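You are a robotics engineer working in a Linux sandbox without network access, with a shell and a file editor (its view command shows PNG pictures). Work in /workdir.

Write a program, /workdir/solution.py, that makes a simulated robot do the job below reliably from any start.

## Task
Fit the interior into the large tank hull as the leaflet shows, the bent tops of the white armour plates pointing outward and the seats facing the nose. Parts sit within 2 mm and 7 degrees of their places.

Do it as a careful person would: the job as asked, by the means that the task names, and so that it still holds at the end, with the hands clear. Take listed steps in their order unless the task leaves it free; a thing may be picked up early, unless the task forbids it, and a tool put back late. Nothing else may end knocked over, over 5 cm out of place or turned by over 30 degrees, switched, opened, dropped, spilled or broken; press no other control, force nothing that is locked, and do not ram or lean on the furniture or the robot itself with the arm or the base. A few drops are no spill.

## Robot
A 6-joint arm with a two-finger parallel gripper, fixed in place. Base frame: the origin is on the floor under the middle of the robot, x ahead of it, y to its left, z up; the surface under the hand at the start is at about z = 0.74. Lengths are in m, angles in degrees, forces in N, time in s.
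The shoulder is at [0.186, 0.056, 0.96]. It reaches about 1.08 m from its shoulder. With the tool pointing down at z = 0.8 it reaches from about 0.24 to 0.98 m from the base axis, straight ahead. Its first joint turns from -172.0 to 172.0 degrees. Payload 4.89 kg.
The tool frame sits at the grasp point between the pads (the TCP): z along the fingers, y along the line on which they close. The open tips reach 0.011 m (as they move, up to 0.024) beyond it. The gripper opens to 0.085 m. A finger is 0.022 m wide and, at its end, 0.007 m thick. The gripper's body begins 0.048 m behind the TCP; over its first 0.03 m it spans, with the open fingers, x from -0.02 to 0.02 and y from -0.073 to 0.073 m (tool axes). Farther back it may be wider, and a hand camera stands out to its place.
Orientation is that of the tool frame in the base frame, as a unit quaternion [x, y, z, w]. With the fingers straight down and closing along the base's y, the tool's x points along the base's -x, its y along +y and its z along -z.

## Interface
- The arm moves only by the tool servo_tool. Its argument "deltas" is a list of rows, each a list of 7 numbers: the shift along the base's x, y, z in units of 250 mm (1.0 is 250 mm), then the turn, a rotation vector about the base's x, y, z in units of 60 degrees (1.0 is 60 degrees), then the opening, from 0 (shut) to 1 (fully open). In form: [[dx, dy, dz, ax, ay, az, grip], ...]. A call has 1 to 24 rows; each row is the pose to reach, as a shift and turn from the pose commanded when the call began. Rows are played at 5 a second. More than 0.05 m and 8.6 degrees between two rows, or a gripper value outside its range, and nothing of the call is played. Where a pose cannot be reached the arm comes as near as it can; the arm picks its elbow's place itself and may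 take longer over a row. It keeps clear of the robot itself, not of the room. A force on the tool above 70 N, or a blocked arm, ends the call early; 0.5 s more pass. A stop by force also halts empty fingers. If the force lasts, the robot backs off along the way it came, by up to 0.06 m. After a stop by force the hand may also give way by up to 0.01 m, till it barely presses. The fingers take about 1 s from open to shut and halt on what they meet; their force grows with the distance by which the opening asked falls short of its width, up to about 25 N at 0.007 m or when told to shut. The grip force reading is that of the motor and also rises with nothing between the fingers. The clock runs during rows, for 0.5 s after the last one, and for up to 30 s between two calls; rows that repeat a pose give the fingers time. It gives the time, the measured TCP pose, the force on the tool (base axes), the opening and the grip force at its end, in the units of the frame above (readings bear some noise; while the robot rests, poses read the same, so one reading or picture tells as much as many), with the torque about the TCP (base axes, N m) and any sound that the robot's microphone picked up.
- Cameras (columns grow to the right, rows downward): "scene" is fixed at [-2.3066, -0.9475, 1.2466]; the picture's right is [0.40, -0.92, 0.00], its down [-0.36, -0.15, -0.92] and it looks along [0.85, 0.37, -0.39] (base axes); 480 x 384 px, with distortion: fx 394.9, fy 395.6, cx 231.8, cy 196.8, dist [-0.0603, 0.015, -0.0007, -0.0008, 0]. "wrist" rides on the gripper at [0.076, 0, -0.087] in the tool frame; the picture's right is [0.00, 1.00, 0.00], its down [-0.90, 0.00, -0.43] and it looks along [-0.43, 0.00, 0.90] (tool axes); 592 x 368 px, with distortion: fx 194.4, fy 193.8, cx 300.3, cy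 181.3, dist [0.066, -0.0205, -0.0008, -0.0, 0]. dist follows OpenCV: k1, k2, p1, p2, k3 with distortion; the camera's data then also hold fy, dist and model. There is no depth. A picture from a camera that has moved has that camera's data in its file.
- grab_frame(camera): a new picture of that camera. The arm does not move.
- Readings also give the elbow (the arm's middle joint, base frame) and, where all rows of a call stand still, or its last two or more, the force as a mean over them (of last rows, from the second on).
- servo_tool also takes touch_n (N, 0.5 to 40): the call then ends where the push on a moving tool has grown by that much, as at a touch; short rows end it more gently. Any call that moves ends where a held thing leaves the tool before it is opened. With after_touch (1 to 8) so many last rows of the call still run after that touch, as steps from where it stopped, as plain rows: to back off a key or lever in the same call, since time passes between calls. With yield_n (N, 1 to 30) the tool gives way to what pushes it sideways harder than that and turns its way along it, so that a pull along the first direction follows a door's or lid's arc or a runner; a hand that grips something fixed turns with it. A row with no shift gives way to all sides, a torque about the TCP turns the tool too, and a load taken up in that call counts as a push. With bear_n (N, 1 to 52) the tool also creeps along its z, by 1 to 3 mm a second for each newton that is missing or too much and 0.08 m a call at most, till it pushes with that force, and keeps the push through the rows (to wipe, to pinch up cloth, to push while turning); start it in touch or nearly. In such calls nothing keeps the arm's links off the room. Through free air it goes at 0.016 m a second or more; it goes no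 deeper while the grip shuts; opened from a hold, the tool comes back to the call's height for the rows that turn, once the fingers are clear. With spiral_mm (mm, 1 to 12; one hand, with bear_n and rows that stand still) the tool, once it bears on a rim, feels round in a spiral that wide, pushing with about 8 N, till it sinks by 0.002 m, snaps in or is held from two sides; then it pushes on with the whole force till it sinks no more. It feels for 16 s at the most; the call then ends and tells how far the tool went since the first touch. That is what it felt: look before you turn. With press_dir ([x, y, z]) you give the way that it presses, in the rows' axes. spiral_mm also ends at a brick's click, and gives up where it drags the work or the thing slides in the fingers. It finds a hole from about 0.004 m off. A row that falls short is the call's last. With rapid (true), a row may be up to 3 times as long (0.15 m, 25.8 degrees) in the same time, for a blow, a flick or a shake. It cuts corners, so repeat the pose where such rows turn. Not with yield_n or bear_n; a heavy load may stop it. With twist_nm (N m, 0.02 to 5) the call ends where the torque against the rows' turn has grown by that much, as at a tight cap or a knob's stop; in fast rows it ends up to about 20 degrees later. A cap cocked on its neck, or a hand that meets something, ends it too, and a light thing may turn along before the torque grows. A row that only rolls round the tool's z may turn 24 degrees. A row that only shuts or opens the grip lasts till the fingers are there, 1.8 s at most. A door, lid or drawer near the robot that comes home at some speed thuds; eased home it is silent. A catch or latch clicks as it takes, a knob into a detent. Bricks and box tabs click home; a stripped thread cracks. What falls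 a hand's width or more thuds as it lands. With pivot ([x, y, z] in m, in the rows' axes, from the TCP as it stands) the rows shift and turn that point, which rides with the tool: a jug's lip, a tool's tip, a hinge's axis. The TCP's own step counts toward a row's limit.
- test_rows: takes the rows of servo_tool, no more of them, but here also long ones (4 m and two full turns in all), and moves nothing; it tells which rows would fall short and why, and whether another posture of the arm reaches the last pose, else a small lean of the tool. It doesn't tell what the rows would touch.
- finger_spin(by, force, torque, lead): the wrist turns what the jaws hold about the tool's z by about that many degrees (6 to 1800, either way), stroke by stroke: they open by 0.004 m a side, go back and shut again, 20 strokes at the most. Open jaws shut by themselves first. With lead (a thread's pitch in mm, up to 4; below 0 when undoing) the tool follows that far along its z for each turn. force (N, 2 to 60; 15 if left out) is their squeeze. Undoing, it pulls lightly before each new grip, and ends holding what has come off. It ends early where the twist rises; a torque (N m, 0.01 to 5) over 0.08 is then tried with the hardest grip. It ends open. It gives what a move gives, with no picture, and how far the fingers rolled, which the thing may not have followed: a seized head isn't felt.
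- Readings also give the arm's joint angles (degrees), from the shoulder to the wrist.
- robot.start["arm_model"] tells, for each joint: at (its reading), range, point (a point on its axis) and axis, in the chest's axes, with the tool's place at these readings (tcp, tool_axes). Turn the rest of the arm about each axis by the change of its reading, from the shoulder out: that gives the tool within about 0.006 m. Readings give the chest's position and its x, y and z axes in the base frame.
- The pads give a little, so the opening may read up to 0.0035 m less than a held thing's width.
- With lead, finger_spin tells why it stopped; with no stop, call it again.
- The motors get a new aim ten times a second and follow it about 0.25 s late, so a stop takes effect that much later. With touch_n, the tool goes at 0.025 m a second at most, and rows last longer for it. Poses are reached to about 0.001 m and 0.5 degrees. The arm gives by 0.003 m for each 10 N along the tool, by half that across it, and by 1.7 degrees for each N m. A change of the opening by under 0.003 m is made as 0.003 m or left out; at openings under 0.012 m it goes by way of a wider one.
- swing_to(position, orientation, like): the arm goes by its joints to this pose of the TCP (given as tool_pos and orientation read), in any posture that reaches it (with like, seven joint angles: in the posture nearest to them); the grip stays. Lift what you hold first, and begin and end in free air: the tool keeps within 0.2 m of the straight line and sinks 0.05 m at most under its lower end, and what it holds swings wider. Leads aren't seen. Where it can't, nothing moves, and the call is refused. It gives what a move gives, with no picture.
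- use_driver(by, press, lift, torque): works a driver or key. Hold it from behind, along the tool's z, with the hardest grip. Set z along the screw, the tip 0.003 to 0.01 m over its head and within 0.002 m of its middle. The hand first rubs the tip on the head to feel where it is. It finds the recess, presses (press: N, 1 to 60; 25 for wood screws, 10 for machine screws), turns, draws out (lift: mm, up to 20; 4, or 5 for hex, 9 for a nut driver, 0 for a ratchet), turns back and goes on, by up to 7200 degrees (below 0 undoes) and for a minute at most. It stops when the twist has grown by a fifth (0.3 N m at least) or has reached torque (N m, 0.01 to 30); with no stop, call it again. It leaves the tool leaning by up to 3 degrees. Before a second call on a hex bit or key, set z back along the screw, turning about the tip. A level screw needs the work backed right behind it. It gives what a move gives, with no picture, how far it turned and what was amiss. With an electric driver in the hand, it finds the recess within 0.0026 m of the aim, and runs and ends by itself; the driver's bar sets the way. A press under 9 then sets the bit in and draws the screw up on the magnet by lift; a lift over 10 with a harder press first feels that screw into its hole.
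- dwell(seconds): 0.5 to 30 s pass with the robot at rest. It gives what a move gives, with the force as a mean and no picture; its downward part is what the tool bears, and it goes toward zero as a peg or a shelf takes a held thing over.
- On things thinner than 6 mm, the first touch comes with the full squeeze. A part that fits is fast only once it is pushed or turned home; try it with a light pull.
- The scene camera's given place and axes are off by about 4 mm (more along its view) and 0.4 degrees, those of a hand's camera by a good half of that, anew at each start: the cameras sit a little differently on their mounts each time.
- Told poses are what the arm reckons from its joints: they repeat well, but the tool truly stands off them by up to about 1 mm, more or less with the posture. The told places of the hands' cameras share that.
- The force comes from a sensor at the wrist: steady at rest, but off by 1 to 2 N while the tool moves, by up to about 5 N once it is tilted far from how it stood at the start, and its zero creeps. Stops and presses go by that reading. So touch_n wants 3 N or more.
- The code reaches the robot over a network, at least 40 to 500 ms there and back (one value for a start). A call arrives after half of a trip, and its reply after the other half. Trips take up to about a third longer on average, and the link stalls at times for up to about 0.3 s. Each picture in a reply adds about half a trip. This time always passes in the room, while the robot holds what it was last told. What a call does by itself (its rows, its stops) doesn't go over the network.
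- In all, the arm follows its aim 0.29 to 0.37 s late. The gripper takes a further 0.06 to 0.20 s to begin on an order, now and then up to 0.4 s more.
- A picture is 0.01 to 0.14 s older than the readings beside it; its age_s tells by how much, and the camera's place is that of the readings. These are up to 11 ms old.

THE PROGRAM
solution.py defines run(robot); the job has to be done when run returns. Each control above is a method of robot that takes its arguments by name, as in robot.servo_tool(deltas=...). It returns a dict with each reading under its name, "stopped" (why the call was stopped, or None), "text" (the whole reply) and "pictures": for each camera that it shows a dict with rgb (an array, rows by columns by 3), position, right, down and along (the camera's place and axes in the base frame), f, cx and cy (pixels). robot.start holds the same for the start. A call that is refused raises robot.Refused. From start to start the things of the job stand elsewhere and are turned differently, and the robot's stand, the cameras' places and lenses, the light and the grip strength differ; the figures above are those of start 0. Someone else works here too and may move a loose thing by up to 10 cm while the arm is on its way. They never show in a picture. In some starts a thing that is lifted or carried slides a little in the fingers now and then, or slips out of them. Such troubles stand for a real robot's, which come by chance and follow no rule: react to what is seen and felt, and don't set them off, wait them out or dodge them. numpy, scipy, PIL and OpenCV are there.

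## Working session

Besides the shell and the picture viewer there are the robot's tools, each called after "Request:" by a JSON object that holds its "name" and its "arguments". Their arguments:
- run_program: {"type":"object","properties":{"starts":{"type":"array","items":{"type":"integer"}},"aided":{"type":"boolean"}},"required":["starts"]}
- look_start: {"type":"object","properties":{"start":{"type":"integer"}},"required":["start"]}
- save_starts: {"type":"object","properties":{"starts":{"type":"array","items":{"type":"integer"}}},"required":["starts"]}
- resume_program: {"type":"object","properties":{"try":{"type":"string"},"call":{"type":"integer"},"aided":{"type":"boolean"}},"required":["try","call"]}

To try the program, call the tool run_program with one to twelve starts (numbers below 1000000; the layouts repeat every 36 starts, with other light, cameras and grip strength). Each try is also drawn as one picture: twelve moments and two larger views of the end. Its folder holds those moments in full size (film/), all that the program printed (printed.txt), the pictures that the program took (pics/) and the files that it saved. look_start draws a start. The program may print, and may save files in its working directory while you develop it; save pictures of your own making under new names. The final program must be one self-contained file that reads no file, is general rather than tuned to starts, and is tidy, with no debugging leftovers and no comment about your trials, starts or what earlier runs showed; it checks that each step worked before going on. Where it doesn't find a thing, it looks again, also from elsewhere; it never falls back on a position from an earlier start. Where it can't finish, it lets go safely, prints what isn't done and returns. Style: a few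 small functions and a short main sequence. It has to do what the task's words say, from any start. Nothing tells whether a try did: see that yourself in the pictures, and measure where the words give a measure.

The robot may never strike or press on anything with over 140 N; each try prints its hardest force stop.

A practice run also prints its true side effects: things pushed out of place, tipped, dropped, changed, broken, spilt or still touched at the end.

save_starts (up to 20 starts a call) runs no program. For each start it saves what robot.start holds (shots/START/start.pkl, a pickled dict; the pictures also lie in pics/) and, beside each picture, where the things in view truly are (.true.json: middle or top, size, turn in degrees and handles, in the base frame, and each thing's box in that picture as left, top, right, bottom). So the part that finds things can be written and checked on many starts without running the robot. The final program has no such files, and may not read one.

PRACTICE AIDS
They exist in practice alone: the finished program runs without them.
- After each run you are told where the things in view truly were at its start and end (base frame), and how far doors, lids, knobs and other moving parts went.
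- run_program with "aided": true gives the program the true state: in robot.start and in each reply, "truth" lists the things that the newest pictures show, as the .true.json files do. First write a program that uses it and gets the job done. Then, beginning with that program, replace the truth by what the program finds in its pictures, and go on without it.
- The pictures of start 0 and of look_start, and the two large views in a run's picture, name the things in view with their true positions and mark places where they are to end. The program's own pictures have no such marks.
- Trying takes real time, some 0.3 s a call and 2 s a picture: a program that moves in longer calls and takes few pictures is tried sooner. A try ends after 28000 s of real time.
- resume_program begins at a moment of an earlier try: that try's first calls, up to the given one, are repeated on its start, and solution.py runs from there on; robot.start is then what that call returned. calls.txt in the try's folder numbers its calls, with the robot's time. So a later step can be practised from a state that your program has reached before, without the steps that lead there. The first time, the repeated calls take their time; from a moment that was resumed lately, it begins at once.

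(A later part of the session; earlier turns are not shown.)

View /workdir/v/a.png

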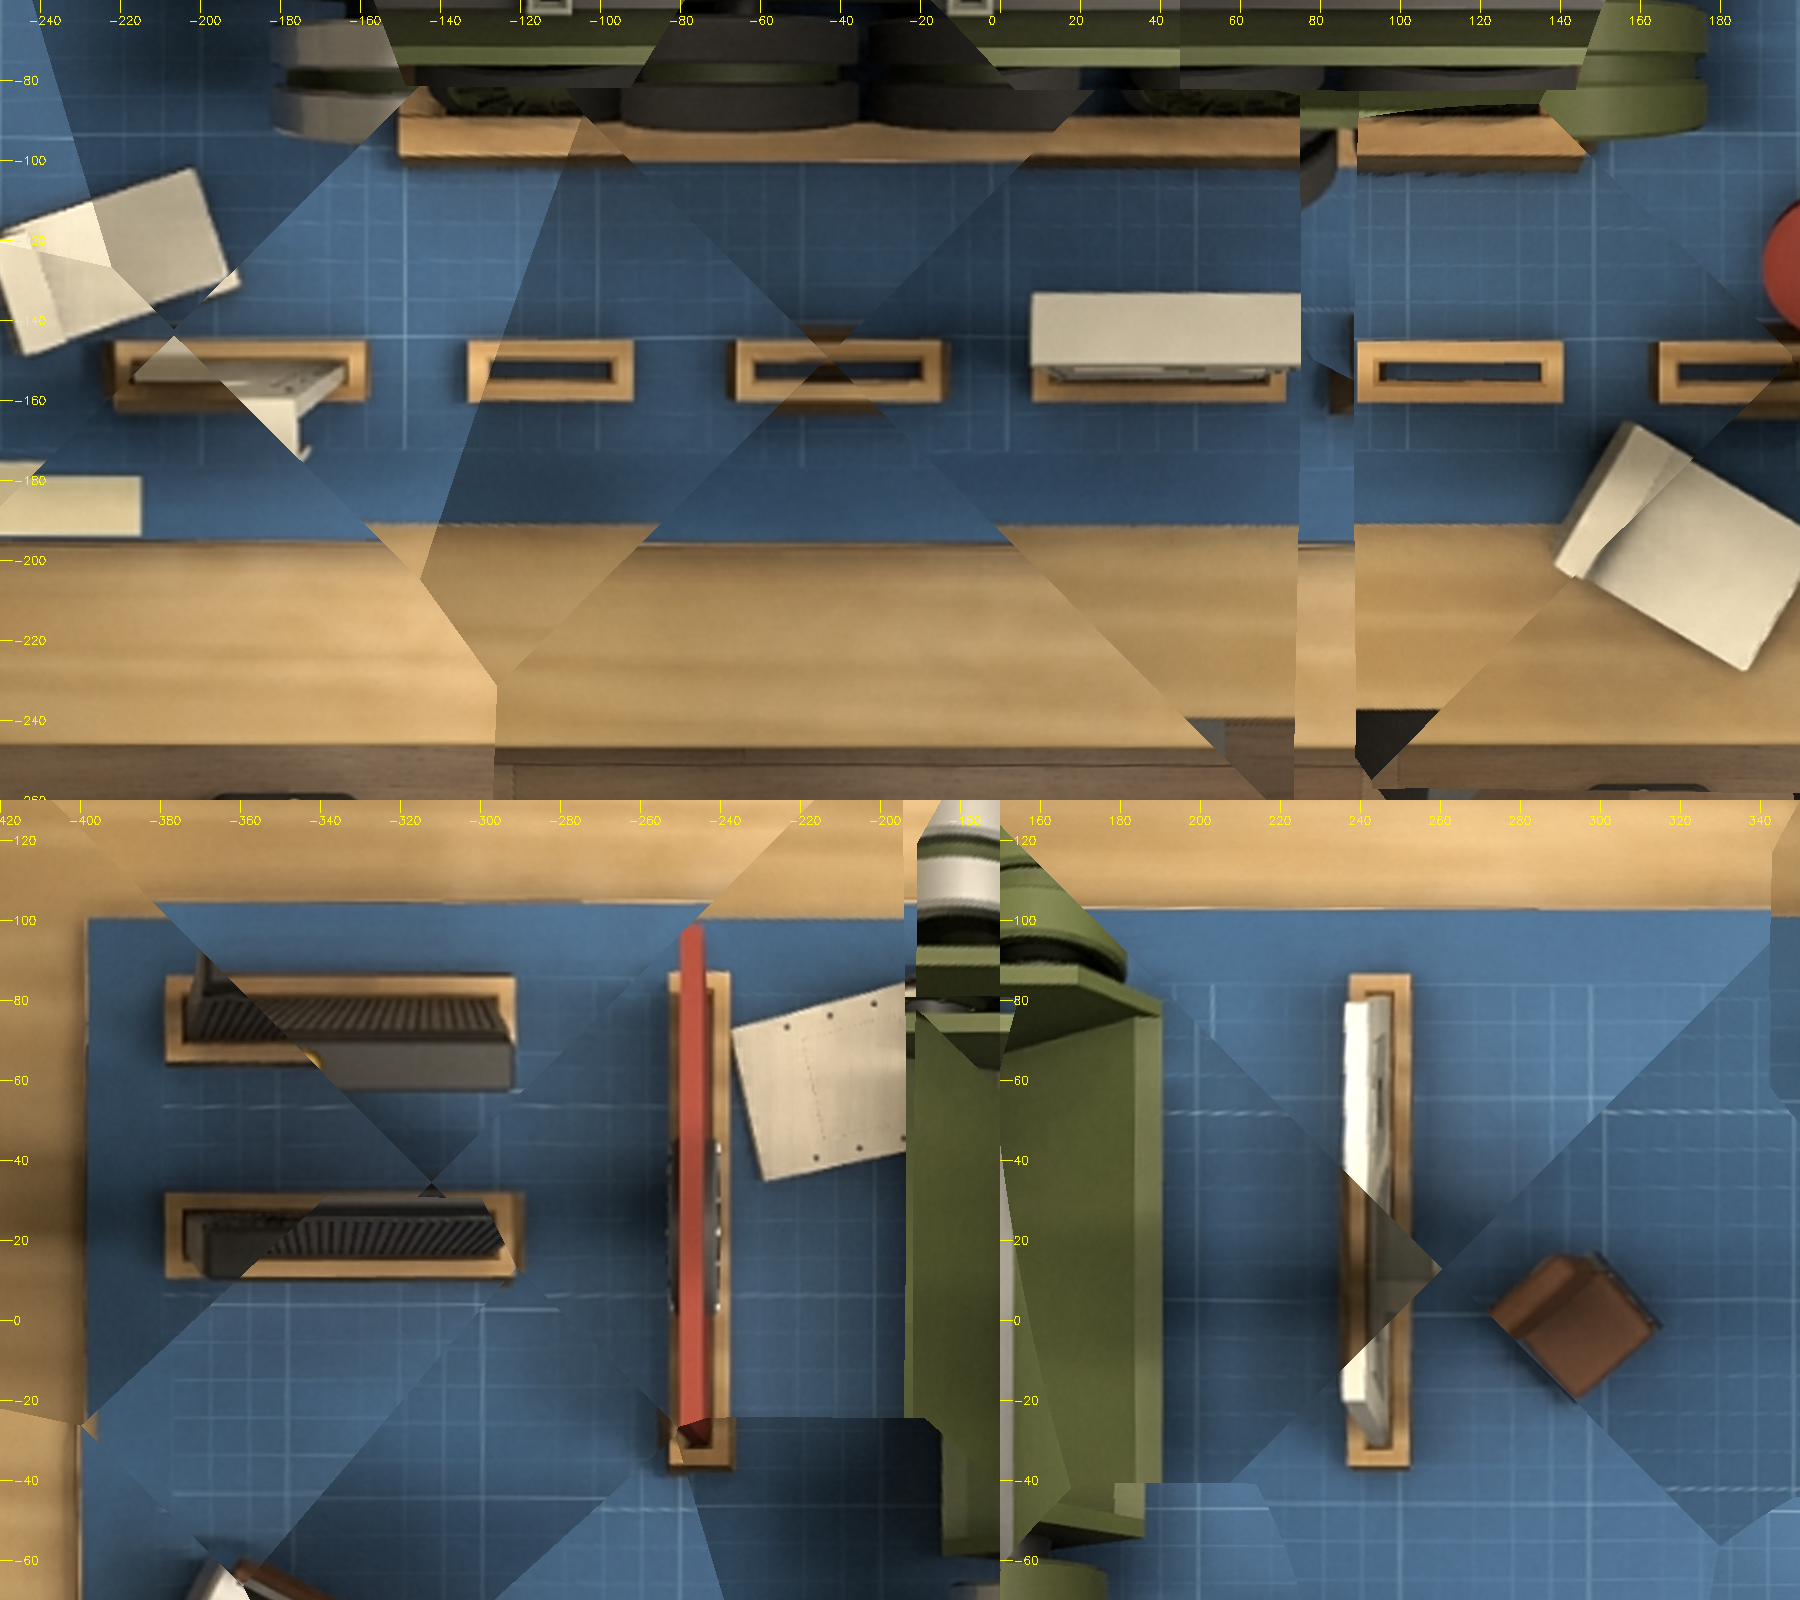

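```bash
cd /workdir; df -h . | tail -1; mkdir -p src; cat > src/a_geometry.py <<'EOF'
"""Fits the interior into the tank hull in the order of the leaflet.

Lengths are in mm and angles in degrees. Places are given in the bench frame:
its origin is on the mat under the hull's middle, x points to the nose, z up.
"""
from functools import lru_cache
from itertools import product

import cv2
import numpy as np
from numpy.linalg import inv, norm
from scipy.spatial import ConvexHull
from scipy.spatial.transform import Rotation

X, Y, Z = np.eye(3)


class Trouble(Exception):
    """A step did not work."""


# ---------------------------------------------------------------- geometry

def pose(shift=(0, 0, 0), turn=(0, 0, 0)):
    """Pose matrices from shifts and rotation vectors, one or many."""
    shift, turn = np.broadcast_arrays(np.asarray(shift, float), np.asarray(turn, float))
    out = np.zeros(shift.shape[:-1] + (4, 4))
    out[..., :3, :3] = Rotation.from_rotvec(np.radians(turn)).as_matrix()
    out[..., :3, 3], out[..., 3, 3] = shift, 1
    return out


def apply(at, points):
    return points @ at[..., :3, :3].swapaxes(-1, -2) + at[..., None, :3, 3]


def rotvec(at):
    return np.degrees(Rotation.from_matrix(at[..., :3, :3]).as_rotvec())


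def nudged(at, shift, turn=(0, 0, 0), about=(0, 0, 0)):
    """The pose, shifted and turned along the outer axes about one of its own points."""
    pivot = at[:3, :3] @ about + at[:3, 3]
    return pose(pivot + shift, turn) @ pose(-pivot) @ at


def unit(v):
    return v / np.maximum(norm(v, axis=-1, keepdims=True), 1e-9)


def angle(a, b):
    return np.degrees(np.arccos(np.clip((unit(a) * unit(b)).sum(-1), -1, 1)))


class Solid:
    """A convex piece of one paint."""

    def __init__(self, corners, paint):
        corners = np.asarray(corners, float)
        hull = ConvexHull(corners)
        self.paint, self.corners = paint, corners[hull.vertices]
        self.lo, self.hi = corners.min(0), corners.max(0)
        planes, face = np.unique(hull.equations.round(5) + 0., axis=0, return_inverse=True)
        self.normals, self.offsets = planes[:, :3], -planes[:, 3]
        self.triangles = corners[hull.simplices], self.normals[face]
        self.edges = [(*corners[np.delete(hull.simplices[i], k)], *self.normals[face[[i, j]]])
                      for i, near in enumerate(hull.neighbors) for k, j in enumerate(near)
                      if i < j and face[i] != face[j]]

    def gap(self, points):
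        return (points @ self.normals.T - self.offsets).max(-1)


def span(value):
    return (-value, value) if np.isscalar(value) else value


def box(x, y, z, paint, bevel=0):
    """A box from three ranges; a single number is a half width."""
    corners = np.array(list(product(span(x), span(y), span(z))), float)
    inward = np.sign(corners.mean(0) - corners) * bevel
    return Solid(np.vstack([corners + inward * (1 - axis) for axis in (X, Y, Z)]), paint)


def prism(axis, length, outline, paint):
    return Solid([np.insert(np.array(p, float), axis, end) for p in outline for end in span(length)], paint)


def drum(axis, length, middle, radius, paint, sides=24):
    turn = np.arange(sides) * 2 * np.pi / sides
    return prism(axis, length, middle + radius * np.c_[np.cos(turn), np.sin(turn)], paint)


def mirrored(solids, axis=1):
    return solids + [Solid(s.corners * (1 - 2 * np.eye(3)[axis]), s.paint) for s in solids]


class Shape:
    """A rigid union of solids."""

    def __init__(self, solids):
        self.solids = solids
        self.corners = np.vstack([s.corners for s in solids])
        self.lo, self.hi = self.corners.min(0), self.corners.max(0)
        self.middle = (self.lo + self.hi) / 2
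        self.radius = norm(self.corners - self.middle, axis=1).max()

    def gap(self, points):
        return np.min([s.gap(points) for s in self.solids], 0)

    @lru_cache(None)
    def outline(self, step):
        """Points on the edges: place, direction, the normals of both faces, paint."""
        rows, paints = [], []
        for solid in self.solids:
            for a, b, left, right in solid.edges:
                count = max(1, round(norm(b - a) / step))
                rows += [(a + (b - a) * (k + .5) / count, unit(b - a), left, right) for k in range(count)]
                paints += [solid.paint] * count
        rows = np.array(rows)
        bare = self.gap(rows[:, 0] + .05 * (rows[:, 2] + rows[:, 3])) > 0
        return (*rows[bare].swapaxes(0, 1), np.array(paints)[bare])

    @lru_cache(None)
    def skin(self, step):
        """Points on the surface, about a step apart: place, normal times area, paint."""
        rows, paints = [], []
        for solid in self.solids:
            corners, normals = solid.triangles
            for normal in solid.normals:
                face = corners[normals @ normal > .99999]
                sides = (face - np.roll(face, 1, 1)).reshape(-1, 3)
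                u = unit(np.cross(normal, np.eye(3)[np.abs(normal).argmin()])) if len(sides) else X
                axes = np.array([u, np.cross(normal, u)])
                flat = face.reshape(-1, 3) @ axes.T
                count = np.maximum(1, np.round(np.ptp(flat, axis=0) / step)).astype(int)
                cell = np.ptp(flat, axis=0) / count
                grid = (flat.min(0) + (np.argwhere(np.ones(count)) + .5) * cell) @ axes + face[0, 0] @ normal * normal
                grid = grid[solid.gap(grid) < .01]
                rows += [(point, normal * cell.prod()) for point in grid]
                paints += [solid.paint] * len(grid)
        rows = np.array(rows)
        bare = self.gap(rows[:, 0] + .05 * unit(rows[:, 1])) > 0
        return rows[bare, 0], rows[bare, 1], np.array(paints)[bare]


class Body:
    def __init__(self, shape, at=np.eye(4)):
        self.shape, self.at = shape, at

    @property
    def middle(self):
        return self.at[:3, :3] @ self.shape.middle + self.at[:3, 3]


def gap(points, bodies, reach=15):
    """Each point's distance from the nearest body, up to reach."""
    flat = points.reshape(-1, 3)
    out = np.full(len(flat), float(reach))
    lo, hi = flat.min(0) - reach, flat.max(0) + reach
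    for body in bodies:
        corners = apply(body.at, body.shape.corners)
        low, high = corners.min(0), corners.max(0)
        if (low > hi).any() or (high < lo).any():
            continue
        near = np.flatnonzero(((flat > low - reach) & (flat < high + reach)).all(1))
        local = apply(inv(body.at), flat[near])
        for solid in body.shape.solids:
            k = np.flatnonzero(((local > solid.lo - reach) & (local < solid.hi + reach)).all(1))
            out[near[k]] = np.minimum(out[near[k]], solid.gap(local[k]))
    return out.reshape(points.shape[:-1])


def cast(origin, rays, bodies):
    """How far along each ray the first body lies, in ray lengths, and its paint there."""
    depth, paint = np.full(len(rays), np.inf), np.zeros(len(rays), int)
    heading = unit(rays)

    def towards(headings, offset, radius):
        return np.flatnonzero(headings @ offset > np.sqrt(max(offset @ offset - radius ** 2, 0))
                              - 1e9 * (norm(offset) < radius))

    for body in bodies:
        near = towards(heading, body.middle - origin, body.shape.radius)
        if not len(near):
            continue
        start = (origin - body.at[:3, 3]) @ body.at[:3, :3]
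        local, local_heading = rays[near] @ body.at[:3, :3], heading[near] @ body.at[:3, :3]
        for solid in body.shape.solids:
            k = towards(local_heading, (solid.lo + solid.hi) / 2 - start, norm(solid.hi - solid.lo) / 2)
            slope = solid.normals @ local[k].T + 1e-12
            cross = (solid.offsets - solid.normals @ start)[:, None] / slope
            enter = np.where(slope < 0, cross, 0).max(0)
            hit = (enter > 0) & (enter < np.where(slope > 0, cross, np.inf).min(0)) & (enter < depth[near[k]])
            depth[near[k[hit]]], paint[near[k[hit]]] = enter[hit], solid.paint
    return depth, paint
EOF
cat > src/b_models.py <<'EOF'


# ---------------------------------------------------------------- what the things look like

(ANY, MAT, WOOD, TAPE, RACK, GREEN, TYRE, RIM, FLOOR, HAND,
 WHITE, RED, BROWN, OLIVE, DARK, METAL, GREY) = range(17)


def plate(length):
    half = length / 2
    return [box(half, 2, (0, 56), WHITE), box(half, (2, 11), (53, 56), WHITE), box(half, (9, 11), (46, 53), WHITE)]


def bulkhead(paint):
    return prism(0, 2, [(-52, 0), (52, 0), (56, 54), (-56, 54)], paint)


SHAPES = {name: Shape(solids) for name, solids in {
    'gearbox': [box(15, 20, (0, 42), METAL), drum(1, 15, (0, 46), 6, DARK, 16)] + mirrored([
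        drum(1, (20, 25), (0, 26), 7, METAL, 12), drum(1, (25, 29), (0, 26), 16, GREY),
        drum(1, (29, 42), (0, 26), 16, BROWN), drum(1, (42, 46), (0, 26), 16, GREY)]),
    'engine': [box(32, 12, (0, 8), DARK), box(40, 16, (8, 30), METAL),
               drum(2, (30, 54), (0, 0), 6, DARK, 12), drum(2, (54, 61), (0, 0), 3, GREY, 12)] + mirrored([
        box(36, (6, 20), (30, 48), METAL), box(36, (8, 20), (48, 54), DARK, 1.2), box(34, (20, 23), (34, 42), BROWN)]),
    'air cleaner': [drum(2, (0, 11), (0, 0), 17, RED, 32), drum(2, (11, 13), (0, 0), 2.4, METAL, 6)],
    'radiator': [box(38, 5, (0, 54), DARK)],
    'locker': [box(11, 28, (0, 20), OLIVE), box(8.5, 25.5, (20, 20.5), DARK)],
    'seat': [box(13, 13, (0, 10), DARK), box((-13, -11), 11, (10, 38), DARK),
             box((-11, 13), 13, (10, 16), BROWN, 1.2), box((-11, -5), 12, (16, 44), BROWN, 1.2)],
    'fan bulkhead': [bulkhead(RED), drum(0, 4, (0, 28), 18, GREY)],
    'engine bulkhead': [bulkhead(WHITE)],
    'long plate': plate(52), 'medium plate': plate(40), 'short plate': plate(30)}.items()}

FLOOR_Z = 30

# Sockets in the hull, in the leaflet's order: part, x, y, turn, the foot's half sizes, the rim's height.
SOCKETS = [('gearbox', -143, 0, 0, 15, 20, 5), ('engine', -58, 0, 0, 32, 12, 5),
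           *[('radiator', -58, y, 0, 38, 5, 7) for y in (44, -44)],
           *[('locker', x, 0, 0, 11, 28, 5) for x in (28, 70)],
           *[('seat', 122, y, 0, 13, 13, 5) for y in (21, -21)],
           ('engine bulkhead', -6, 0, 0, 2, 52, 8), ('fan bulkhead', -112, 0, 0, 2, 52, 8),
           *[(name + ' plate', x, y, turn, half, 2, 8) for y, turn in ((46, 0), (-46, 180))
             for name, x, half in (('long', 30, 26), ('medium', 83, 20), ('short', 126, 15))]]

# Wooden racks on the mat: part, x, y, the foot's half sizes.
RACKS = [('long plate', -190, -153, 26, 2), ('short plate', -112, -153, 15, 2), ('medium plate', -40, -153, 20, 2),
         ('long plate', 40, -153, 26, 2), ('medium plate', 115, -153, 20, 2), ('short plate', 185, -153, 15, 2),
         ('radiator', -335, 21, 38, 5), ('radiator', -335, 75, 38, 5),
         ('fan bulkhead', -245, 25, 2, 56), ('engine bulkhead', 245, 25, 2, 56)]


def block(x, y, half_x, half_y, wall, z, paint):
    return box((x - half_x - wall, x + half_x + wall), (y - half_y - wall, y + half_y + wall), z, paint)


RIMS = Shape([block(x, y, a, b, 2.6, (FLOOR_Z, FLOOR_Z + h), RIM) for _, x, y, _, a, b, h in SOCKETS])
HULL = Shape([box((-163, 146), 57, (24, FLOOR_Z), FLOOR),
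              prism(1, 57, [(-163, 30), (-163, 24), (-166, 24), (-190, 70), (-185, 70)], GREEN),
              prism(1, 57, [(146, 30), (146, 24), (150, 24), (190, 68), (185, 70)], GREEN)] + mirrored([
    prism(1, (57, 61), [(-166, 24), (150, 24), (190, 68), (190, 70), (-190, 70)], GREEN),
    drum(1, (64, 89), (-165, 50), 18, METAL, 12), drum(1, (64, 89), (162, 50), 16, GREEN, 12),
    *[drum(1, (64, 89), (x, 27), 27, TYRE, 12) for x in (-116, -60, -4, 60, 116)]]))
STANDS = Shape([block(x, y, a, b, 5.7, (0, 10), RACK) for _, x, y, a, b in RACKS]
               + mirrored([box(150, (89.5, 99.5), (0, 10), RACK)]))
TABLE = Shape([box((-560, 1200), (-245, 450), (-40, -8), WOOD), box(400, (-195, 105), (-8, 0), MAT),
               box((-385, -215), (-194, -179), (0, .1), TAPE)])
LEAFLET = Shape([prism(0, (-135, 295), [(140, -8), (140, 0), (296, 262), (345, 262), (345, -8)], ANY)])

# The hand, in the tool frame.
DOWN = pose(turn=180 * X)
MOUNT = pose((75.65, 0, -86.15)) @ pose(turn=-25.46 * Y) @ pose(turn=90 * Z)


def tip(opening):
    """How far the finger tips stand beyond the tool's point."""
    return np.sqrt(57.5 ** 2 - (opening / 2 - 5.6) ** 2) - 33


@lru_cache(None)
def hand_shape(opening):
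    y, z = opening / 2, tip(opening)
    return Shape(mirrored([
        box(11, (y, y + 7.5), (z - 37.5, z), HAND),
        prism(0, 14, [(y + 1, z - 37), (y + 9, z - 33), (y + 31, z - 47), (y + 31, z - 56), (y + 1, z - 50)], HAND),
        prism(0, 19.5, [(y + 1, z - 42), (y + 10, z - 39), (y + 31, z - 52), (67, -70), (67, -95), (6, -80)], HAND)]) + [
        Solid([(x * a, y * b, h) for x, y, h in ((30, 14, -60), (38, 38, -76), (38, 38, -290))
               for a in (-1, 1) for b in (-1, 1)], HAND),
        box((38, 98), 20, (-122, -76), HAND)])
EOF
cat > src/c_arm.py <<'EOF'


# ---------------------------------------------------------------- the arm and its camera

SHOULDER, UPPER_ARM, FOREARM, SIDESTEP, WRIST_LINK, TOOL_LENGTH = np.array([60, 0, 960]), 425, 392, 134, 100, 242


def posture(tool):
    """For tool poses in the base frame: wrist joints, their axis, roll angle, and whether the arm gets there."""
    along = tool[..., :3, 2]
    centre = tool[..., :3, 3] - TOOL_LENGTH * along - SHOULDER
    distance = np.maximum(norm(centre[..., :2], axis=-1), SIDESTEP)
    swing = np.arctan2(centre[..., 1], centre[..., 0]) - np.arcsin(SIDESTEP / distance)
    out = np.stack([np.cos(swing), np.sin(swing), 0 * swing], -1)
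    side = np.cross(Z, out)
    link = unit(np.cross(side, along))
    wrist = centre + WRIST_LINK * link
    forward, stretch = (wrist * out).sum(-1), np.hypot((wrist * out).sum(-1), wrist[..., 2])
    roll = np.degrees(np.arctan2((link * tool[..., :3, 1]).sum(-1), (link * tool[..., :3, 0]).sum(-1)))
    good = ((stretch < UPPER_ARM + FOREARM - 8) & (stretch > 230) & (forward > 120)
            & (np.abs(angle(side, along) - 90) < 68) & (np.abs(roll) < 168))
    return centre + SHOULDER, wrist + SHOULDER, link, roll, good


def between(start, end, share):
    """Tool poses in the base frame on a straight line, rolling the way that the last joint allows."""
    rolls = posture(np.array([start, end]))[3]
    lean = unit(np.cross(start[:3, 2], end[:3, 2])) * angle(start[:3, 2], end[:3, 2])
    path = pose(start[:3, 3] + np.outer(share, end[:3, 3] - start[:3, 3]), np.outer(share, lean))
    path[:, :3, :3] = path[:, :3, :3] @ start[:3, :3]
    return path @ pose(turn=np.outer(posture(path)[3] - rolls[0] - share * (rolls[1] - rolls[0]), Z))


class Arm:
    def __init__(self, robot):
        self.robot, self.bench, self.eye_error, self.grip = robot, np.eye(4), np.eye(4), 85
        self.note(robot.start)

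    def note(self, reply):
        self.told = pose(1000 * np.array(reply['tool_pos']), Rotation.from_quat(reply['orientation']).as_rotvec(True))
        self.opening, self.force = 1000 * reply['opening'], np.array(reply['force'])
        return not reply['stopped']

    @property
    def at(self):
        return inv(self.bench) @ self.told

    def reaches(self, tool):
        return posture(self.bench @ tool)[4]

    def play(self, path, **options):
        """Sends base-frame poses as rows; false if the arm was stopped."""
        for first in range(0, len(path), 24):
            rows = path[first:first + 24]
            deltas = np.c_[(rows[:, :3, 3] - self.told[:3, 3]) / 250, rotvec(rows @ inv(self.told)) / 60,
                           np.full(len(rows), np.clip(self.grip / 85, 0, 1))]
            if not self.note(self.robot.servo_tool(deltas=deltas.tolist(), **options)):
                return False
        return True

    def move(self, *goals, step=45, turn_step=8., **options):
        """Goes through the goals in straight lines, slowing down at each."""
        path, start = [], self.told
        for goal in goals:
            end = self.bench @ goal
            fine = between(start, end, np.linspace(0, 1, 21))
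            size = 20 * max(norm(np.diff(fine[:, :3, 3], axis=0), axis=1).max() / step,
                            norm(rotvec(fine[1:] @ inv(fine[:-1])), axis=1).max() / turn_step)
            strides = np.r_[.5, np.ones(int(np.ceil(max(size - .9, 0)))), .4]
            path, start = path + list(between(start, end, strides.cumsum() / strides.sum())), end
        return self.play(np.array(path), **options)

    def picture(self):
        view = View(self, self.robot.grab_frame(camera='wrist')['pictures']['wrist'])
        self.told = view.told @ inv(MOUNT)
        return view


@lru_cache(None)
def straightening(f, fy, cx, cy, dist, size):
    lens = np.array([[f, 0, cx], [0, fy, cy], [0, 0, 1]])
    fine = np.array([[2 * f, 0, 2 * cx + .5], [0, 2 * f, 2 * cy + .5], [0, 0, 1]])
    return cv2.initUndistortRectifyMap(lens, np.array(dist), None, fine, (2 * size[1], 2 * size[0]), cv2.CV_32FC1)


class View:
    """A wrist picture, freed of distortion and enlarged twice for finding edges."""

    def __init__(self, arm, picture):
        self.arm, self.opening = arm, arm.opening
        self.f, self.centre = picture['f'], np.array([picture['cx'], picture['cy']])
        self.size = np.array(picture['rgb'].shape[1::-1])
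        maps = straightening(self.f, picture['fy'], *self.centre, tuple(picture['dist']), picture['rgb'].shape)
        self.fine = cv2.remap(picture['rgb'], *maps, cv2.INTER_CUBIC, borderMode=cv2.BORDER_REPLICATE)
        axes = np.array([picture[name] for name in ('right', 'down', 'along')]).T
        self.told = pose(1000 * np.array(picture['position']), Rotation.from_matrix(axes).as_rotvec(True))

    @property
    def at(self):
        return inv(self.arm.bench) @ self.told @ self.arm.eye_error

    @property
    def hand(self):
        return Body(hand_shape(round(self.opening)), inv(self.arm.bench) @ self.told @ inv(MOUNT))

    def flatten(self, local):
        return local[..., :2] / np.maximum(local[..., 2:], 1) * self.f + self.centre

    def pixels(self, points):
        return self.flatten(apply(inv(self.at), points))

    def inside(self, pixels, border=3):
        return ((pixels > border) & (pixels < self.size - 1 - border)).all(-1)

    def sees(self, points, bodies):
        eye = self.at[:3, 3]
        reach = cast(eye, points - eye, [*bodies, self.hand])[0]
        return self.inside(self.pixels(points)) & ((1 - reach) * norm(points - eye, axis=1) < .5)

    def colours(self, pixels):
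        spots = (2 * pixels + .5).astype(np.float32)
        return cv2.remap(self.fine, spots[..., 0], spots[..., 1], cv2.INTER_LINEAR).astype(np.float32)
EOF
cat > dev.py <<'EOF'
import glob,sys,os
def build(tail,out='solution.py',upto='z'):
    s=''.join(open(f).read() for f in sorted(glob.glob('/workdir/src/[a-y]_*.py')) if os.path.basename(f)[0]<=upto)
    open(out,'w').write(s+''.join(open(t).read() for t in tail))
if __name__=='__main__': build(sys.argv[1:])
EOF
cat > lib.py <<'EOF'
import glob,pickle,json,time,sys,os
for _f in sorted(glob.glob('/workdir/src/[a-y]_*.py')): exec(compile(open(_f).read(),_f,'exec'))
np.set_printoptions(precision=2,suppress=True,linewidth=170)
def save(n,im): cv2.imwrite(n,np.ascontiguousarray(im[:,:,::-1]) if im.ndim==3 else im)
class Fake:
    def __init__(s,start): s.start=start
def overlay(view,bodies,others=(),half=50,zoom=4,centre=None,gain=1.0,col=(0,255,0)):
    c=view.pixels((bodies[0].middle if centre is None else np.array(centre,float))[None])[0]
    n=int(2*half*zoom); g=(np.arange(n)+.5)/zoom-half
    px=np.stack(np.meshgrid(g+c[0],g+c[1]),-1); sp=(2*px+.5).astype(np.float32)
    im=cv2.remap(view.fine,sp[...,0],sp[...,1],cv2.INTER_CUBIC); im=(255*(im/255.)**(1/gain)).astype(np.uint8)
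    for b in bodies:
        P,D,A,B,_=b.shape.outline(1.5); eye=apply(inv(b.at),view.at[None,:3,3])[0]
        fa=((eye-P)*A).sum(1)>0; fb=((eye-P)*B).sum(1)>0
        k=(fa^fb)|((fa|fb)&((A*B).sum(1)<.65)); Pw=apply(b.at,P[k]); Pw=Pw[view.sees(Pw,[*bodies,*others])]
        for q in (view.pixels(Pw)-c+half)*zoom-.5:
            if abs(q).max()<1e4: cv2.circle(im,tuple(np.round(q*16).astype(int).tolist()),10,col,-1,cv2.LINE_AA,4)
    return im
def tile(ims,n):
    ims=list(ims); ims+=[ims[0]*0]*(-len(ims)%n)
    return np.vstack([np.hstack(ims[i:i+n]) for i in range(0,len(ims),n)])
EOF
python3 -c "
from lib import *
for i in (0,3,8,13):
    s=pickle.load(open('shots/%d/start.pkl'%i,'rb')); a=Arm(Fake(s)); v=View(a,s['pictures']['wrist'])
    print(posture(a.told)[3:],s['joint angles'][-1],rotvec(inv(v.told)@a.told@MOUNT))
print(between(a.told,a.told@pose((10,0,0),(0,0,30)),np.array([0,1.]))[1]-a.told@pose((10,0,0),(0,0,30)))
s=pickle.load(open('shots/0/start.pkl','rb')); a=Arm(Fake(s)); v=View(a,s['pictures']['wrist'])
h=v.hand; h2=Body(Shape(h.shape.solids[:-1]),h.at); 
View.sees=lambda s,p,b: np.ones(len(p),bool)
save('v/a.png',overlay(v,[h2],half=250,zoom=3,centre=a.told[:3,3],gain=2.2)[600:1250])
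"
```

```text
/dev/vda        252G  1.5G   80G   2% /
(np.float64(66.0561364764891), np.True_) -66.0 [ 0.02  0.04 -0.13]
(np.float64(19.54869986707313), np.True_) -19.6 [-0.02  0.    0.01]
(np.float64(110.58500358627408), np.True_) -110.6 [ 0.05  0.06 -0.09]
(np.float64(87.87109580738682), np.True_) -87.9 [0.05 0.05 0.03]
[[-0. -0.  0.  0.]
 [-0.  0.  0.  0.]
 [-0.  0.  0.  0.]
 [ 0.  0.  0.  0.]]
```

View /workdir/v/a.png

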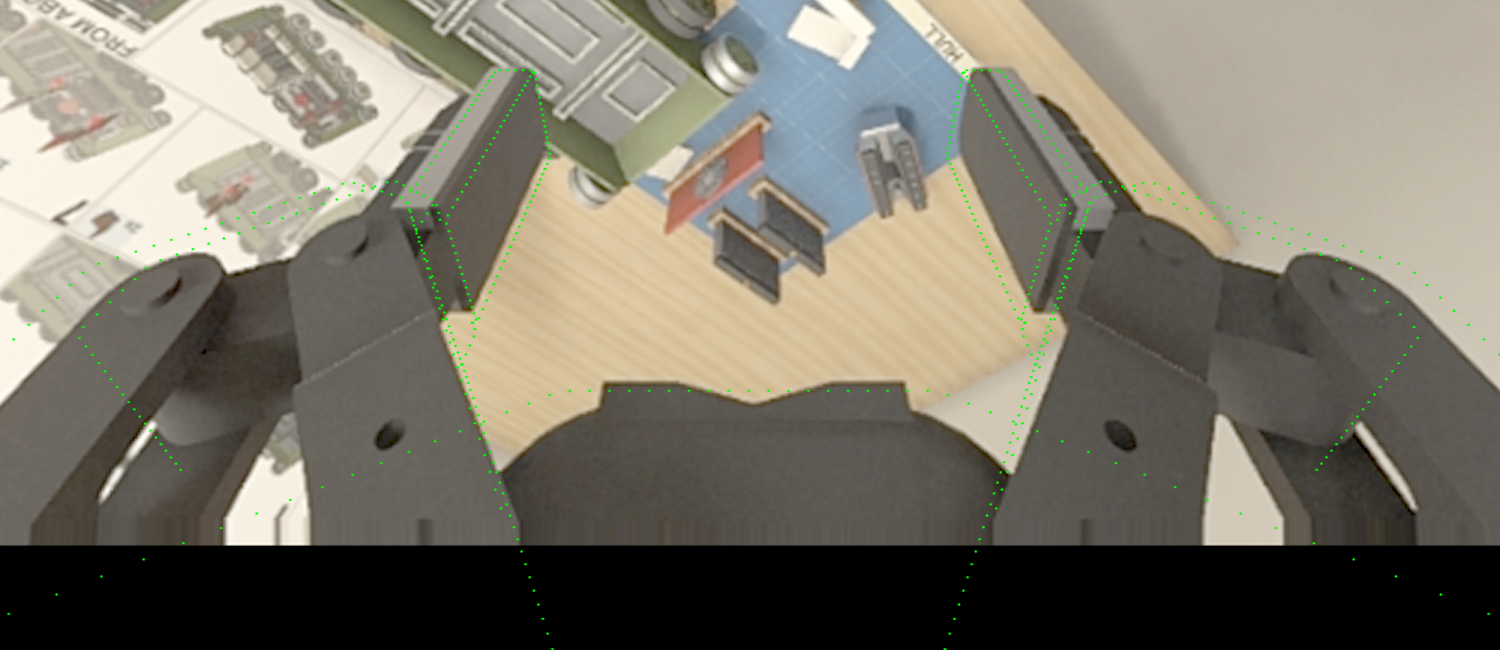

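```bash
cd /workdir; python3 - <<'EOF'
s=open('src/b_models.py').read()
s=s.replace("""        box(11, (y, y + 7.5), (z - 37.5, z), HAND),
""","""        box(11, (y, y + 7.5), (z - 38, z), HAND),
        prism(0, 8, [(y + 7, z - 3), (y + 11, z - 12), (y + 14, z - 38), (y + 7, z - 38)], HAND),
""").replace("(30, 14, -60)","(31, 14, -59.5)").replace("25.46 * Y","25.48 * Y")
open('src/b_models.py','w').write(s)
EOF
cat > src/d_edges.py <<'EOF'


# ---------------------------------------------------------------- fitting models to the edges in pictures

def edge_marks(view, body, others, reach, slide=0):
    """Points on the body's visible edges, their normals in the picture, the pixels where they show,
    and which were found. With slide, all are first shifted together by up to that many pixels."""
    points, along, left, right, paint = body.shape.outline(2)
    sight = apply(inv(body.at), view.at[None, :3, 3]) - points
    facing = (sight * left).sum(1) > 0, (sight * right).sum(1) > 0
    keep = (facing[0] ^ facing[1]) | (facing[0] & ((left * right).sum(1) < .65))
    rim = paint == RIM
    keep &= ~rim | (left[:, 2] + right[:, 2] > .5)
    keep[keep] = view.sees(apply(body.at, points[keep]), [body, *others])
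    points, along, rim, outward = points[keep], along[keep], rim[keep], (left + right - np.outer(rim, Z))[keep]
    if not len(points):
        return points, points[:, :2], points[:, :2], rim
    start, ahead, beside = (view.pixels(apply(body.at, points + d)) for d in (0, along, outward))
    normal = unit(ahead - start) @ [[0, 1], [-1, 0]]
    normal *= np.sign((normal * (beside - start)).sum(1) + 1e-9)[:, None]

    def contrast(spots):
        change = view.colours(spots - .5 * normal[:, None]) - view.colours(spots + .5 * normal[:, None])
        return np.where(rim[:, None], change.mean(2), norm(change, axis=2) / 1.7)

    if slide:
        shifts = np.argwhere(np.ones((4 * slide + 1,) * 2)) / 2 - slide
        start = start + shifts[np.clip(contrast(start[:, None] + shifts), -25, 25).sum(0).argmax()]
    offsets = np.arange(-reach - .25, reach + .26, .25)
    spots = start[:, None] + offsets[:, None] * normal[:, None]
    sideways = .7 * normal[:, None, ::-1] * (1, -1)
    strength = sum(contrast(spots + k * sideways) for k in (-1, 0, 1)) / 3
    before, here, after = strength[:, :-2], strength[:, 1:-1], strength[:, 2:]
    merit = np.where((here >= before) & (here > after) & (here > 4), here * np.exp(-(offsets[1:-1] / reach) ** 2), 0)
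    best = np.arange(len(points)), merit.argmax(1)
    bend = np.minimum(before[best] - 2 * here[best] + after[best], -1e-6)
    offset = offsets[1:-1][best[1]] + .125 * np.clip((before[best] - after[best]) / bend, -1, 1)
    return points, normal, start + offset[:, None] * normal, merit[best] > 0


def solve(misses, freedom, scale):
    """The small change, of about the size of freedom, that makes the misses least; stray ones count little."""
    freedom = np.asarray(freedom, float)
    base = misses(0 * freedom)
    slopes = np.array([(misses(d) - base) * 100 for d in np.diag(freedom / 100)]).T
    change = 0 * freedom
    for _ in range(8):
        weights = 1 / (1 + ((base + slopes @ change) / scale) ** 2)
        change = -np.linalg.solve(slopes.T * weights @ slopes + np.eye(len(freedom)), slopes.T @ (weights * base))
    return change * freedom


def misses(pixels, marks):
    _, normal, seen, found = marks
    return ((pixels - seen) * normal).sum(1)[found]


# ---------------------------------------------------------------- finding the hull

def bench_in(view, table_z):
    """The bench frame that best explains the hull's bright rims in one picture, and how well it does."""
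    cell, count = 2., 560
    spots = (np.stack(np.meshgrid(np.arange(count), np.arange(count)), -1) - count / 2) * cell + view.at[:2, 3]
    points = np.dstack([spots, np.full((count, count), table_z + 44)])
    pixels = view.pixels(points)
    light = np.log(view.colours(pixels).mean(2) + 20)
    detail = np.clip(light - cv2.GaussianBlur(light, (0, 0), 2), -.2, .2) * view.inside(pixels)
    best = 0, np.eye(4)
    for turn in np.arange(0, 360, 1.5):
        pattern = np.zeros((180, 180), np.float32)
        for rim in RIMS.solids:
            (a, b), (c, d) = rim.lo[:2] + 1.3, rim.hi[:2] - 1.3
            corners = apply(pose(turn=turn * Z), np.array([(a, b, 0), (c, b, 0), (c, d, 0), (a, d, 0)]))
            cv2.polylines(pattern, [np.int32(16 * (corners[:, :2] / cell + 90))], True, 1, 1, cv2.LINE_8, 4)
        pattern = cv2.GaussianBlur(pattern, (0, 0), .7) - cv2.GaussianBlur(pattern, (0, 0), 2)
        _, score, _, (i, j) = cv2.minMaxLoc(cv2.matchTemplate(detail, pattern / norm(pattern), cv2.TM_CCORR))
        if score > best[0]:
            best = score, pose((*spots[j + 90, i + 90], table_z + 8), turn * Z)
    return best


def calibrate(arm, views, rounds):
    """Corrects the bench frame and the camera's mount from pictures of the rims; gives the share that fits."""
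    for reach, slide in rounds:
        marks = [edge_marks(view, Body(RIMS), [Body(HULL)], reach, slide) for view in views]

        def changed(x):
            return arm.bench @ pose(x[:3], x[3] * Z), arm.eye_error @ pose(x[4:7], x[7:])

        def off(x):
            bench, eye_error = changed(x)
            return np.concatenate([misses(view.flatten(apply(inv(view.told @ eye_error) @ bench, m[0])), m)
                                   for view, m in zip(views, marks)])

        mount = 1 if len(views) > 2 else 1e-3
        change = solve(off, [5, 5, 5, 2] + [mount] * 3 + [mount / 10] * 3, reach / 3)
        fitting = (np.abs(off(change)) < .6).sum() / max(sum(len(m[0]) for m in marks), 1)
        arm.bench, arm.eye_error = changed(change)
    return fitting


def upright(place, heading, lean=0, side=0):
    """The tool pointing down, its camera toward the heading; lean tips the camera's side down."""
    zero = 0 * np.asarray(heading + lean + side, float)[..., None]
    turns = [pose(turn=zero + np.multiply.outer(a, axis)) for a, axis in ((heading, Z), (lean, Y), (side, X))]
    return pose(place) @ turns[0] @ turns[1] @ turns[2] @ DOWN


def find_hull(arm):
    """Sets the bench frame. The first picture is the start's; then the camera looks round from high up."""
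    table_z = 740
    view = View(arm, arm.robot.start['pictures']['wrist'])
    facing = np.degrees(np.arctan2(arm.told[1, 3], arm.told[0, 3]))
    for swing in (0, 35, -35, 70, -70, None):
        arm.bench, arm.eye_error = np.eye(4), np.eye(4)
        score, bench = bench_in(view, table_z)
        arm.bench = bench
        print('hull', score, bench[:3, 3], rotvec(bench))
        if score > 3 and calibrate(arm, [view], [(2, 3), (1.5, 0), (1, 0)]) > .3:
            return
        if swing is not None:
            arm.bench = np.eye(4)
            arm.move(pose(turn=(facing + swing) * Z) @ upright((600, 0, table_z + 340), 180))
            view = arm.picture()
    raise Trouble('the hull was not found')


def study_hull(arm):
    """Looks at the rims from four sides, which tells how the camera really sits on the hand."""
    views = []
    for place, heading, lean in (((0, 30, 130), -90, 15), ((-20, 0, 125), 180, -15),
                                 ((20, -50, 130), 105, 15), ((10, 0, 125), 0, -15)):
        tools = upright(place, heading + np.array([0, 15, -15, 30, -30, 45, -45]), lean)
        if arm.reaches(tools).any():
            arm.move(tools[arm.reaches(tools).argmax()])
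            views.append(arm.picture())
    if calibrate(arm, views, [(2, 7), (2, 3), (1.5, 0), (1, 0), (1, 0)]) < .5:
        raise Trouble('the hull does not look as expected')
    return views
EOF
python3 -c "
from lib import *
for i in range(36):
    s=pickle.load(open('shots/%d/start.pkl'%i,'rb')); a=Arm(Fake(s)); v=View(a,s['pictures']['wrist'])
    d=json.load(open('shots/%d/pics/000_wrist.true.json'%i))['things']
    eb=1000*np.array([x for x in d if x['name']=='engine bulkhead'][0]['centre'])
    t=time.time(); sc,b=bench_in(v,740); a.bench=b; e0=apply(inv(b),eb[None])[0]-(245,25,27); f=calibrate(a,[v],[(2,3),(1.5,0),(1,0)])
    print(i,round(sc,1),e0.round(),round(f,2),(apply(inv(a.bench),eb[None])[0]-(245,25,27)).round(1),rotvec(a.bench)[2].round(1),round(time.time()-t,1))
" | awk '{printf "%s%s",$0,(NR%2?"   |   ":"\n")}'
```

```text
0 5.8 [-3.  5.  0.] 0.84 [-3.1  4.4  0.4] -135.0 2.0   |   1 2.1 [-387.  -64.    0.] 0.53 [-385.2  -65.4   -4.3] 42.9 1.9
2 7.7 [ 0. -1.  0.] 0.89 [ 0.3 -2.6  1.9] -134.8 2.1   |   3 1.6 [-613.  -66.    0.] 0.33 [-613.7  -62.6   -0.4] 45.0 2.1
4 5.7 [-1.  0.  0.] 0.97 [-0.7  0.2 -0.8] -134.8 2.1   |   5 2.5 [-1. -1.  0.] 0.66 [-1.2 -1.2 -0.4] -134.6 2.1
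6 3.3 [-0. -3.  0.] 0.59 [-2.8 -0.1 -5.3] -135.1 2.0   |   7 4.7 [0. 5. 0.] 0.71 [0.9 2.6 2.1] -134.9 2.1
8 1.1 [ -22. -246.    0.] 0.17 [ -21.8 -250.1   -3.1] 45.5 2.0   |   9 5.7 [3. 4. 0.] 0.94 [2.4 3.1 2.8] -135.0 2.0
10 6.6 [-3. -1.  0.] 0.88 [-1.5 -1.7  3.9] -135.1 2.1   |   11 1.7 [-385.  -56.    0.] 0.46 [-379.8  -59.2   -9. ] 43.4 2.1
12 4.9 [-3.  0.  0.] 0.59 [-2.2  1.7 -4.9] -134.9 2.1   |   13 2.3 [-388.  -51.    0.] 0.46 [-386.   -55.5   -5.1] 45.1 2.1
14 1.3 [-238.  218.    0.] 0.19 [-247.6  218.9   -0.7] -136.8 2.1   |   15 5.6 [-3.  2.  0.] 0.79 [-2.1  0.8  4.8] -135.2 2.2
16 5.7 [0. 0. 0.] 0.89 [-0.8 -1.8  5.7] -135.0 2.3   |   17 4.9 [1. 3. 0.] 0.83 [0.4 0.9 2.3] -134.9 2.4
18 1.5 [-101.  227.    0.] 0.24 [-96.2 229.4   8.9] -134.4 2.3   |   19 1.5 [-391.  -46.    0.] 0.32 [-386.   -52.1   -6.1] 44.5 2.2
20 1.1 [-451. -109.    0.] 0.28 [-453.4 -119.2    2.2] 46.9 2.3   |   21 4.2 [ 2. -3.  0.] 0.56 [ 1.8  0.3 -5.7] -134.9 2.4
22 2.3 [-5.  2.  0.] 0.65 [-6.9  5.  -5.1] -134.7 2.2   |   23 2.0 [-384.  -65.    0.] 0.39 [-386.4  -64.8    2.9] 41.8 1.8
24 4.8 [-2.  0.  0.] 0.8 [-3.1  2.8 -3.3] -135.0 1.6   |   25 4.4 [0. 4. 0.] 0.69 [1.3 1.  4.7] -134.8 1.6
26 2.3 [-604.  -32.    0.] 0.29 [-603.4  -31.4    3.4] 45.3 2.1   |   27 4.3 [-0.  7.  0.] 0.61 [0.8 4.  4. ] -135.1 2.2
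28 6.6 [-2. -3.  0.] 0.7 [ 0.2 -3.6  1.3] -135.1 2.0   |   29 2.4 [-611.  -57.    0.] 0.46 [-602.5  -49.1    6.2] 45.4 1.9
30 4.0 [1. 2. 0.] 0.91 [ 0.8 -1.9  4.6] -135.0 2.1   |   31 4.6 [-2.  1.  0.] 0.86 [-1.8 -3.4  3.5] -134.6 2.2
32 5.5 [-2. -1.  0.] 0.59 [-1.3  1.9 -1.6] -135.2 2.2   |   33 5.8 [-7.  1.  0.] 0.91 [-5.9  0.7  1.5] -135.3 2.1
34 2.3 [-610.  -61.    0.] 0.35 [-598.7  -43.5   10.4] 45.1 2.1   |   35 3.0 [-609.  -50.    0.] 0.31 [-600.4  -45.9    4.6] 45.1 1.9
```

```bash
cd /workdir; python3 - <<'EOF'
s=open('src/d_edges.py').read()
a=s.index("def find_hull"); b=s.index("def study_hull")
s=s[:a]+'''def find_hull(arm, table_z=740):
    """Sets the bench frame. Each picture tells where to look next; if that fails, the camera looks round."""
    view = View(arm, arm.robot.start['pictures']['wrist'])
    guess, ahead = bench_in(view, table_z)[:3, 3], arm.told[:3, 3]
    for swing in (None, None, 0, None, 40, None, -40, None, 80, None, -80, None):
        middle = guess if swing is None else apply(pose(turn=swing * Z), ahead[None] * 1.3)[0]
        facing = np.degrees(np.arctan2(middle[1], middle[0]))
        arm.bench, distance = np.eye(4), np.clip(norm(middle[:2]), 450, 800)
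        arm.move(pose(turn=facing * Z) @ upright((distance + 20, 0, table_z + 270), 180))
        view = arm.picture()
        arm.bench = bench_in(view, table_z)
        guess = arm.bench[:3, 3]
        if norm(guess[:2] - middle[:2]) < 150 and calibrate(arm, [view], [(2, 3), (1.5, 0), (1, 0)]) > .55:
            return
    raise Trouble('the hull was not found')


'''+s[b:]
s=s.replace("one picture, and how well it does.","one picture.").replace("    return best\n","    return best[1]\n")
s=s.replace("* view.inside(pixels)\n","* (view.inside(pixels) & ~view.behind_hand(pixels))\n")
open('src/d_edges.py','w').write(s)
s=open('src/c_arm.py').read()
s=s.replace('''    def sees(self''','''    def behind_hand(self, pixels):
        rays = np.dstack([(pixels - self.centre) / self.f, np.ones(pixels.shape[:2])]) @ self.at[:3, :3].T
        return np.isfinite(cast(self.at[:3, 3], rays.reshape(-1, 3), [self.hand])[0]).reshape(pixels.shape[:2])

    def sees(self''')
open('src/c_arm.py','w').write(s)
EOF
cat > rec.py <<'EOF'


import pickle, time


class Recorder:
    def __init__(self, robot):
        self.robot, self.start, self.Refused, self.log = robot, robot.start, robot.Refused, [('start', {}, robot.start, time.time())]

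    def __getattr__(self, name):
        def call(**kw):
            t = time.time()
            reply = getattr(self.robot, name)(**kw)
            self.log.append((name, kw, reply, time.time() - t))
            return reply
        return call

    def save(self, **extra):
        pickle.dump((self.log, extra), open('log.pkl', 'wb'))
EOF
cat > m_survey.py <<'EOF'


def run(robot):
    robot = Recorder(robot)
    arm = Arm(robot)
    try:
        find_hull(arm)
        study_hull(arm)
        print(arm.bench[:3, 3].round(1), rotvec(arm.bench).round(2), arm.eye_error[:3, 3].round(2), rotvec(arm.eye_error).round(2))
        stations = [(x, -190, -90) for x in (0, -200, -400)] + [(x, 90, 90) for x in (-400, -200, 0, 200, 400)] + [(x, -190, -90) for x in (400, 200)]
        for x, y, heading in stations:
            options = [(abs(h) + abs(l) + back, h, l, back) for h in range(-90, 91, 15) for l in (0, -10, 10, -20) for back in (0, 30, 60, 90, 120, 150)]
            for _, h, l, back in sorted(options):
                tool = upright((0, 0, 0), heading + h, l)
                eye = np.array([x, y, 250.]) + back * unit(inv(arm.bench)[:3, 3] * (1, 1, 0) - (x, y, 0))
                tool[:3, 3] = eye - (tool @ MOUNT)[:3, 3]
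                if arm.reaches(tool):
                    break
            ok = arm.move(tool)
            arm.picture()
            print(x, y, h, l, back, ok, (arm.at[:3, 3] - tool[:3, 3]).round(2), rotvec(arm.at @ inv(tool)).round(2))
    finally:
        robot.save(bench=arm.bench, eye=arm.eye_error)
EOF
python3 dev.py rec.py m_survey.py
```

```text
(no output)
```

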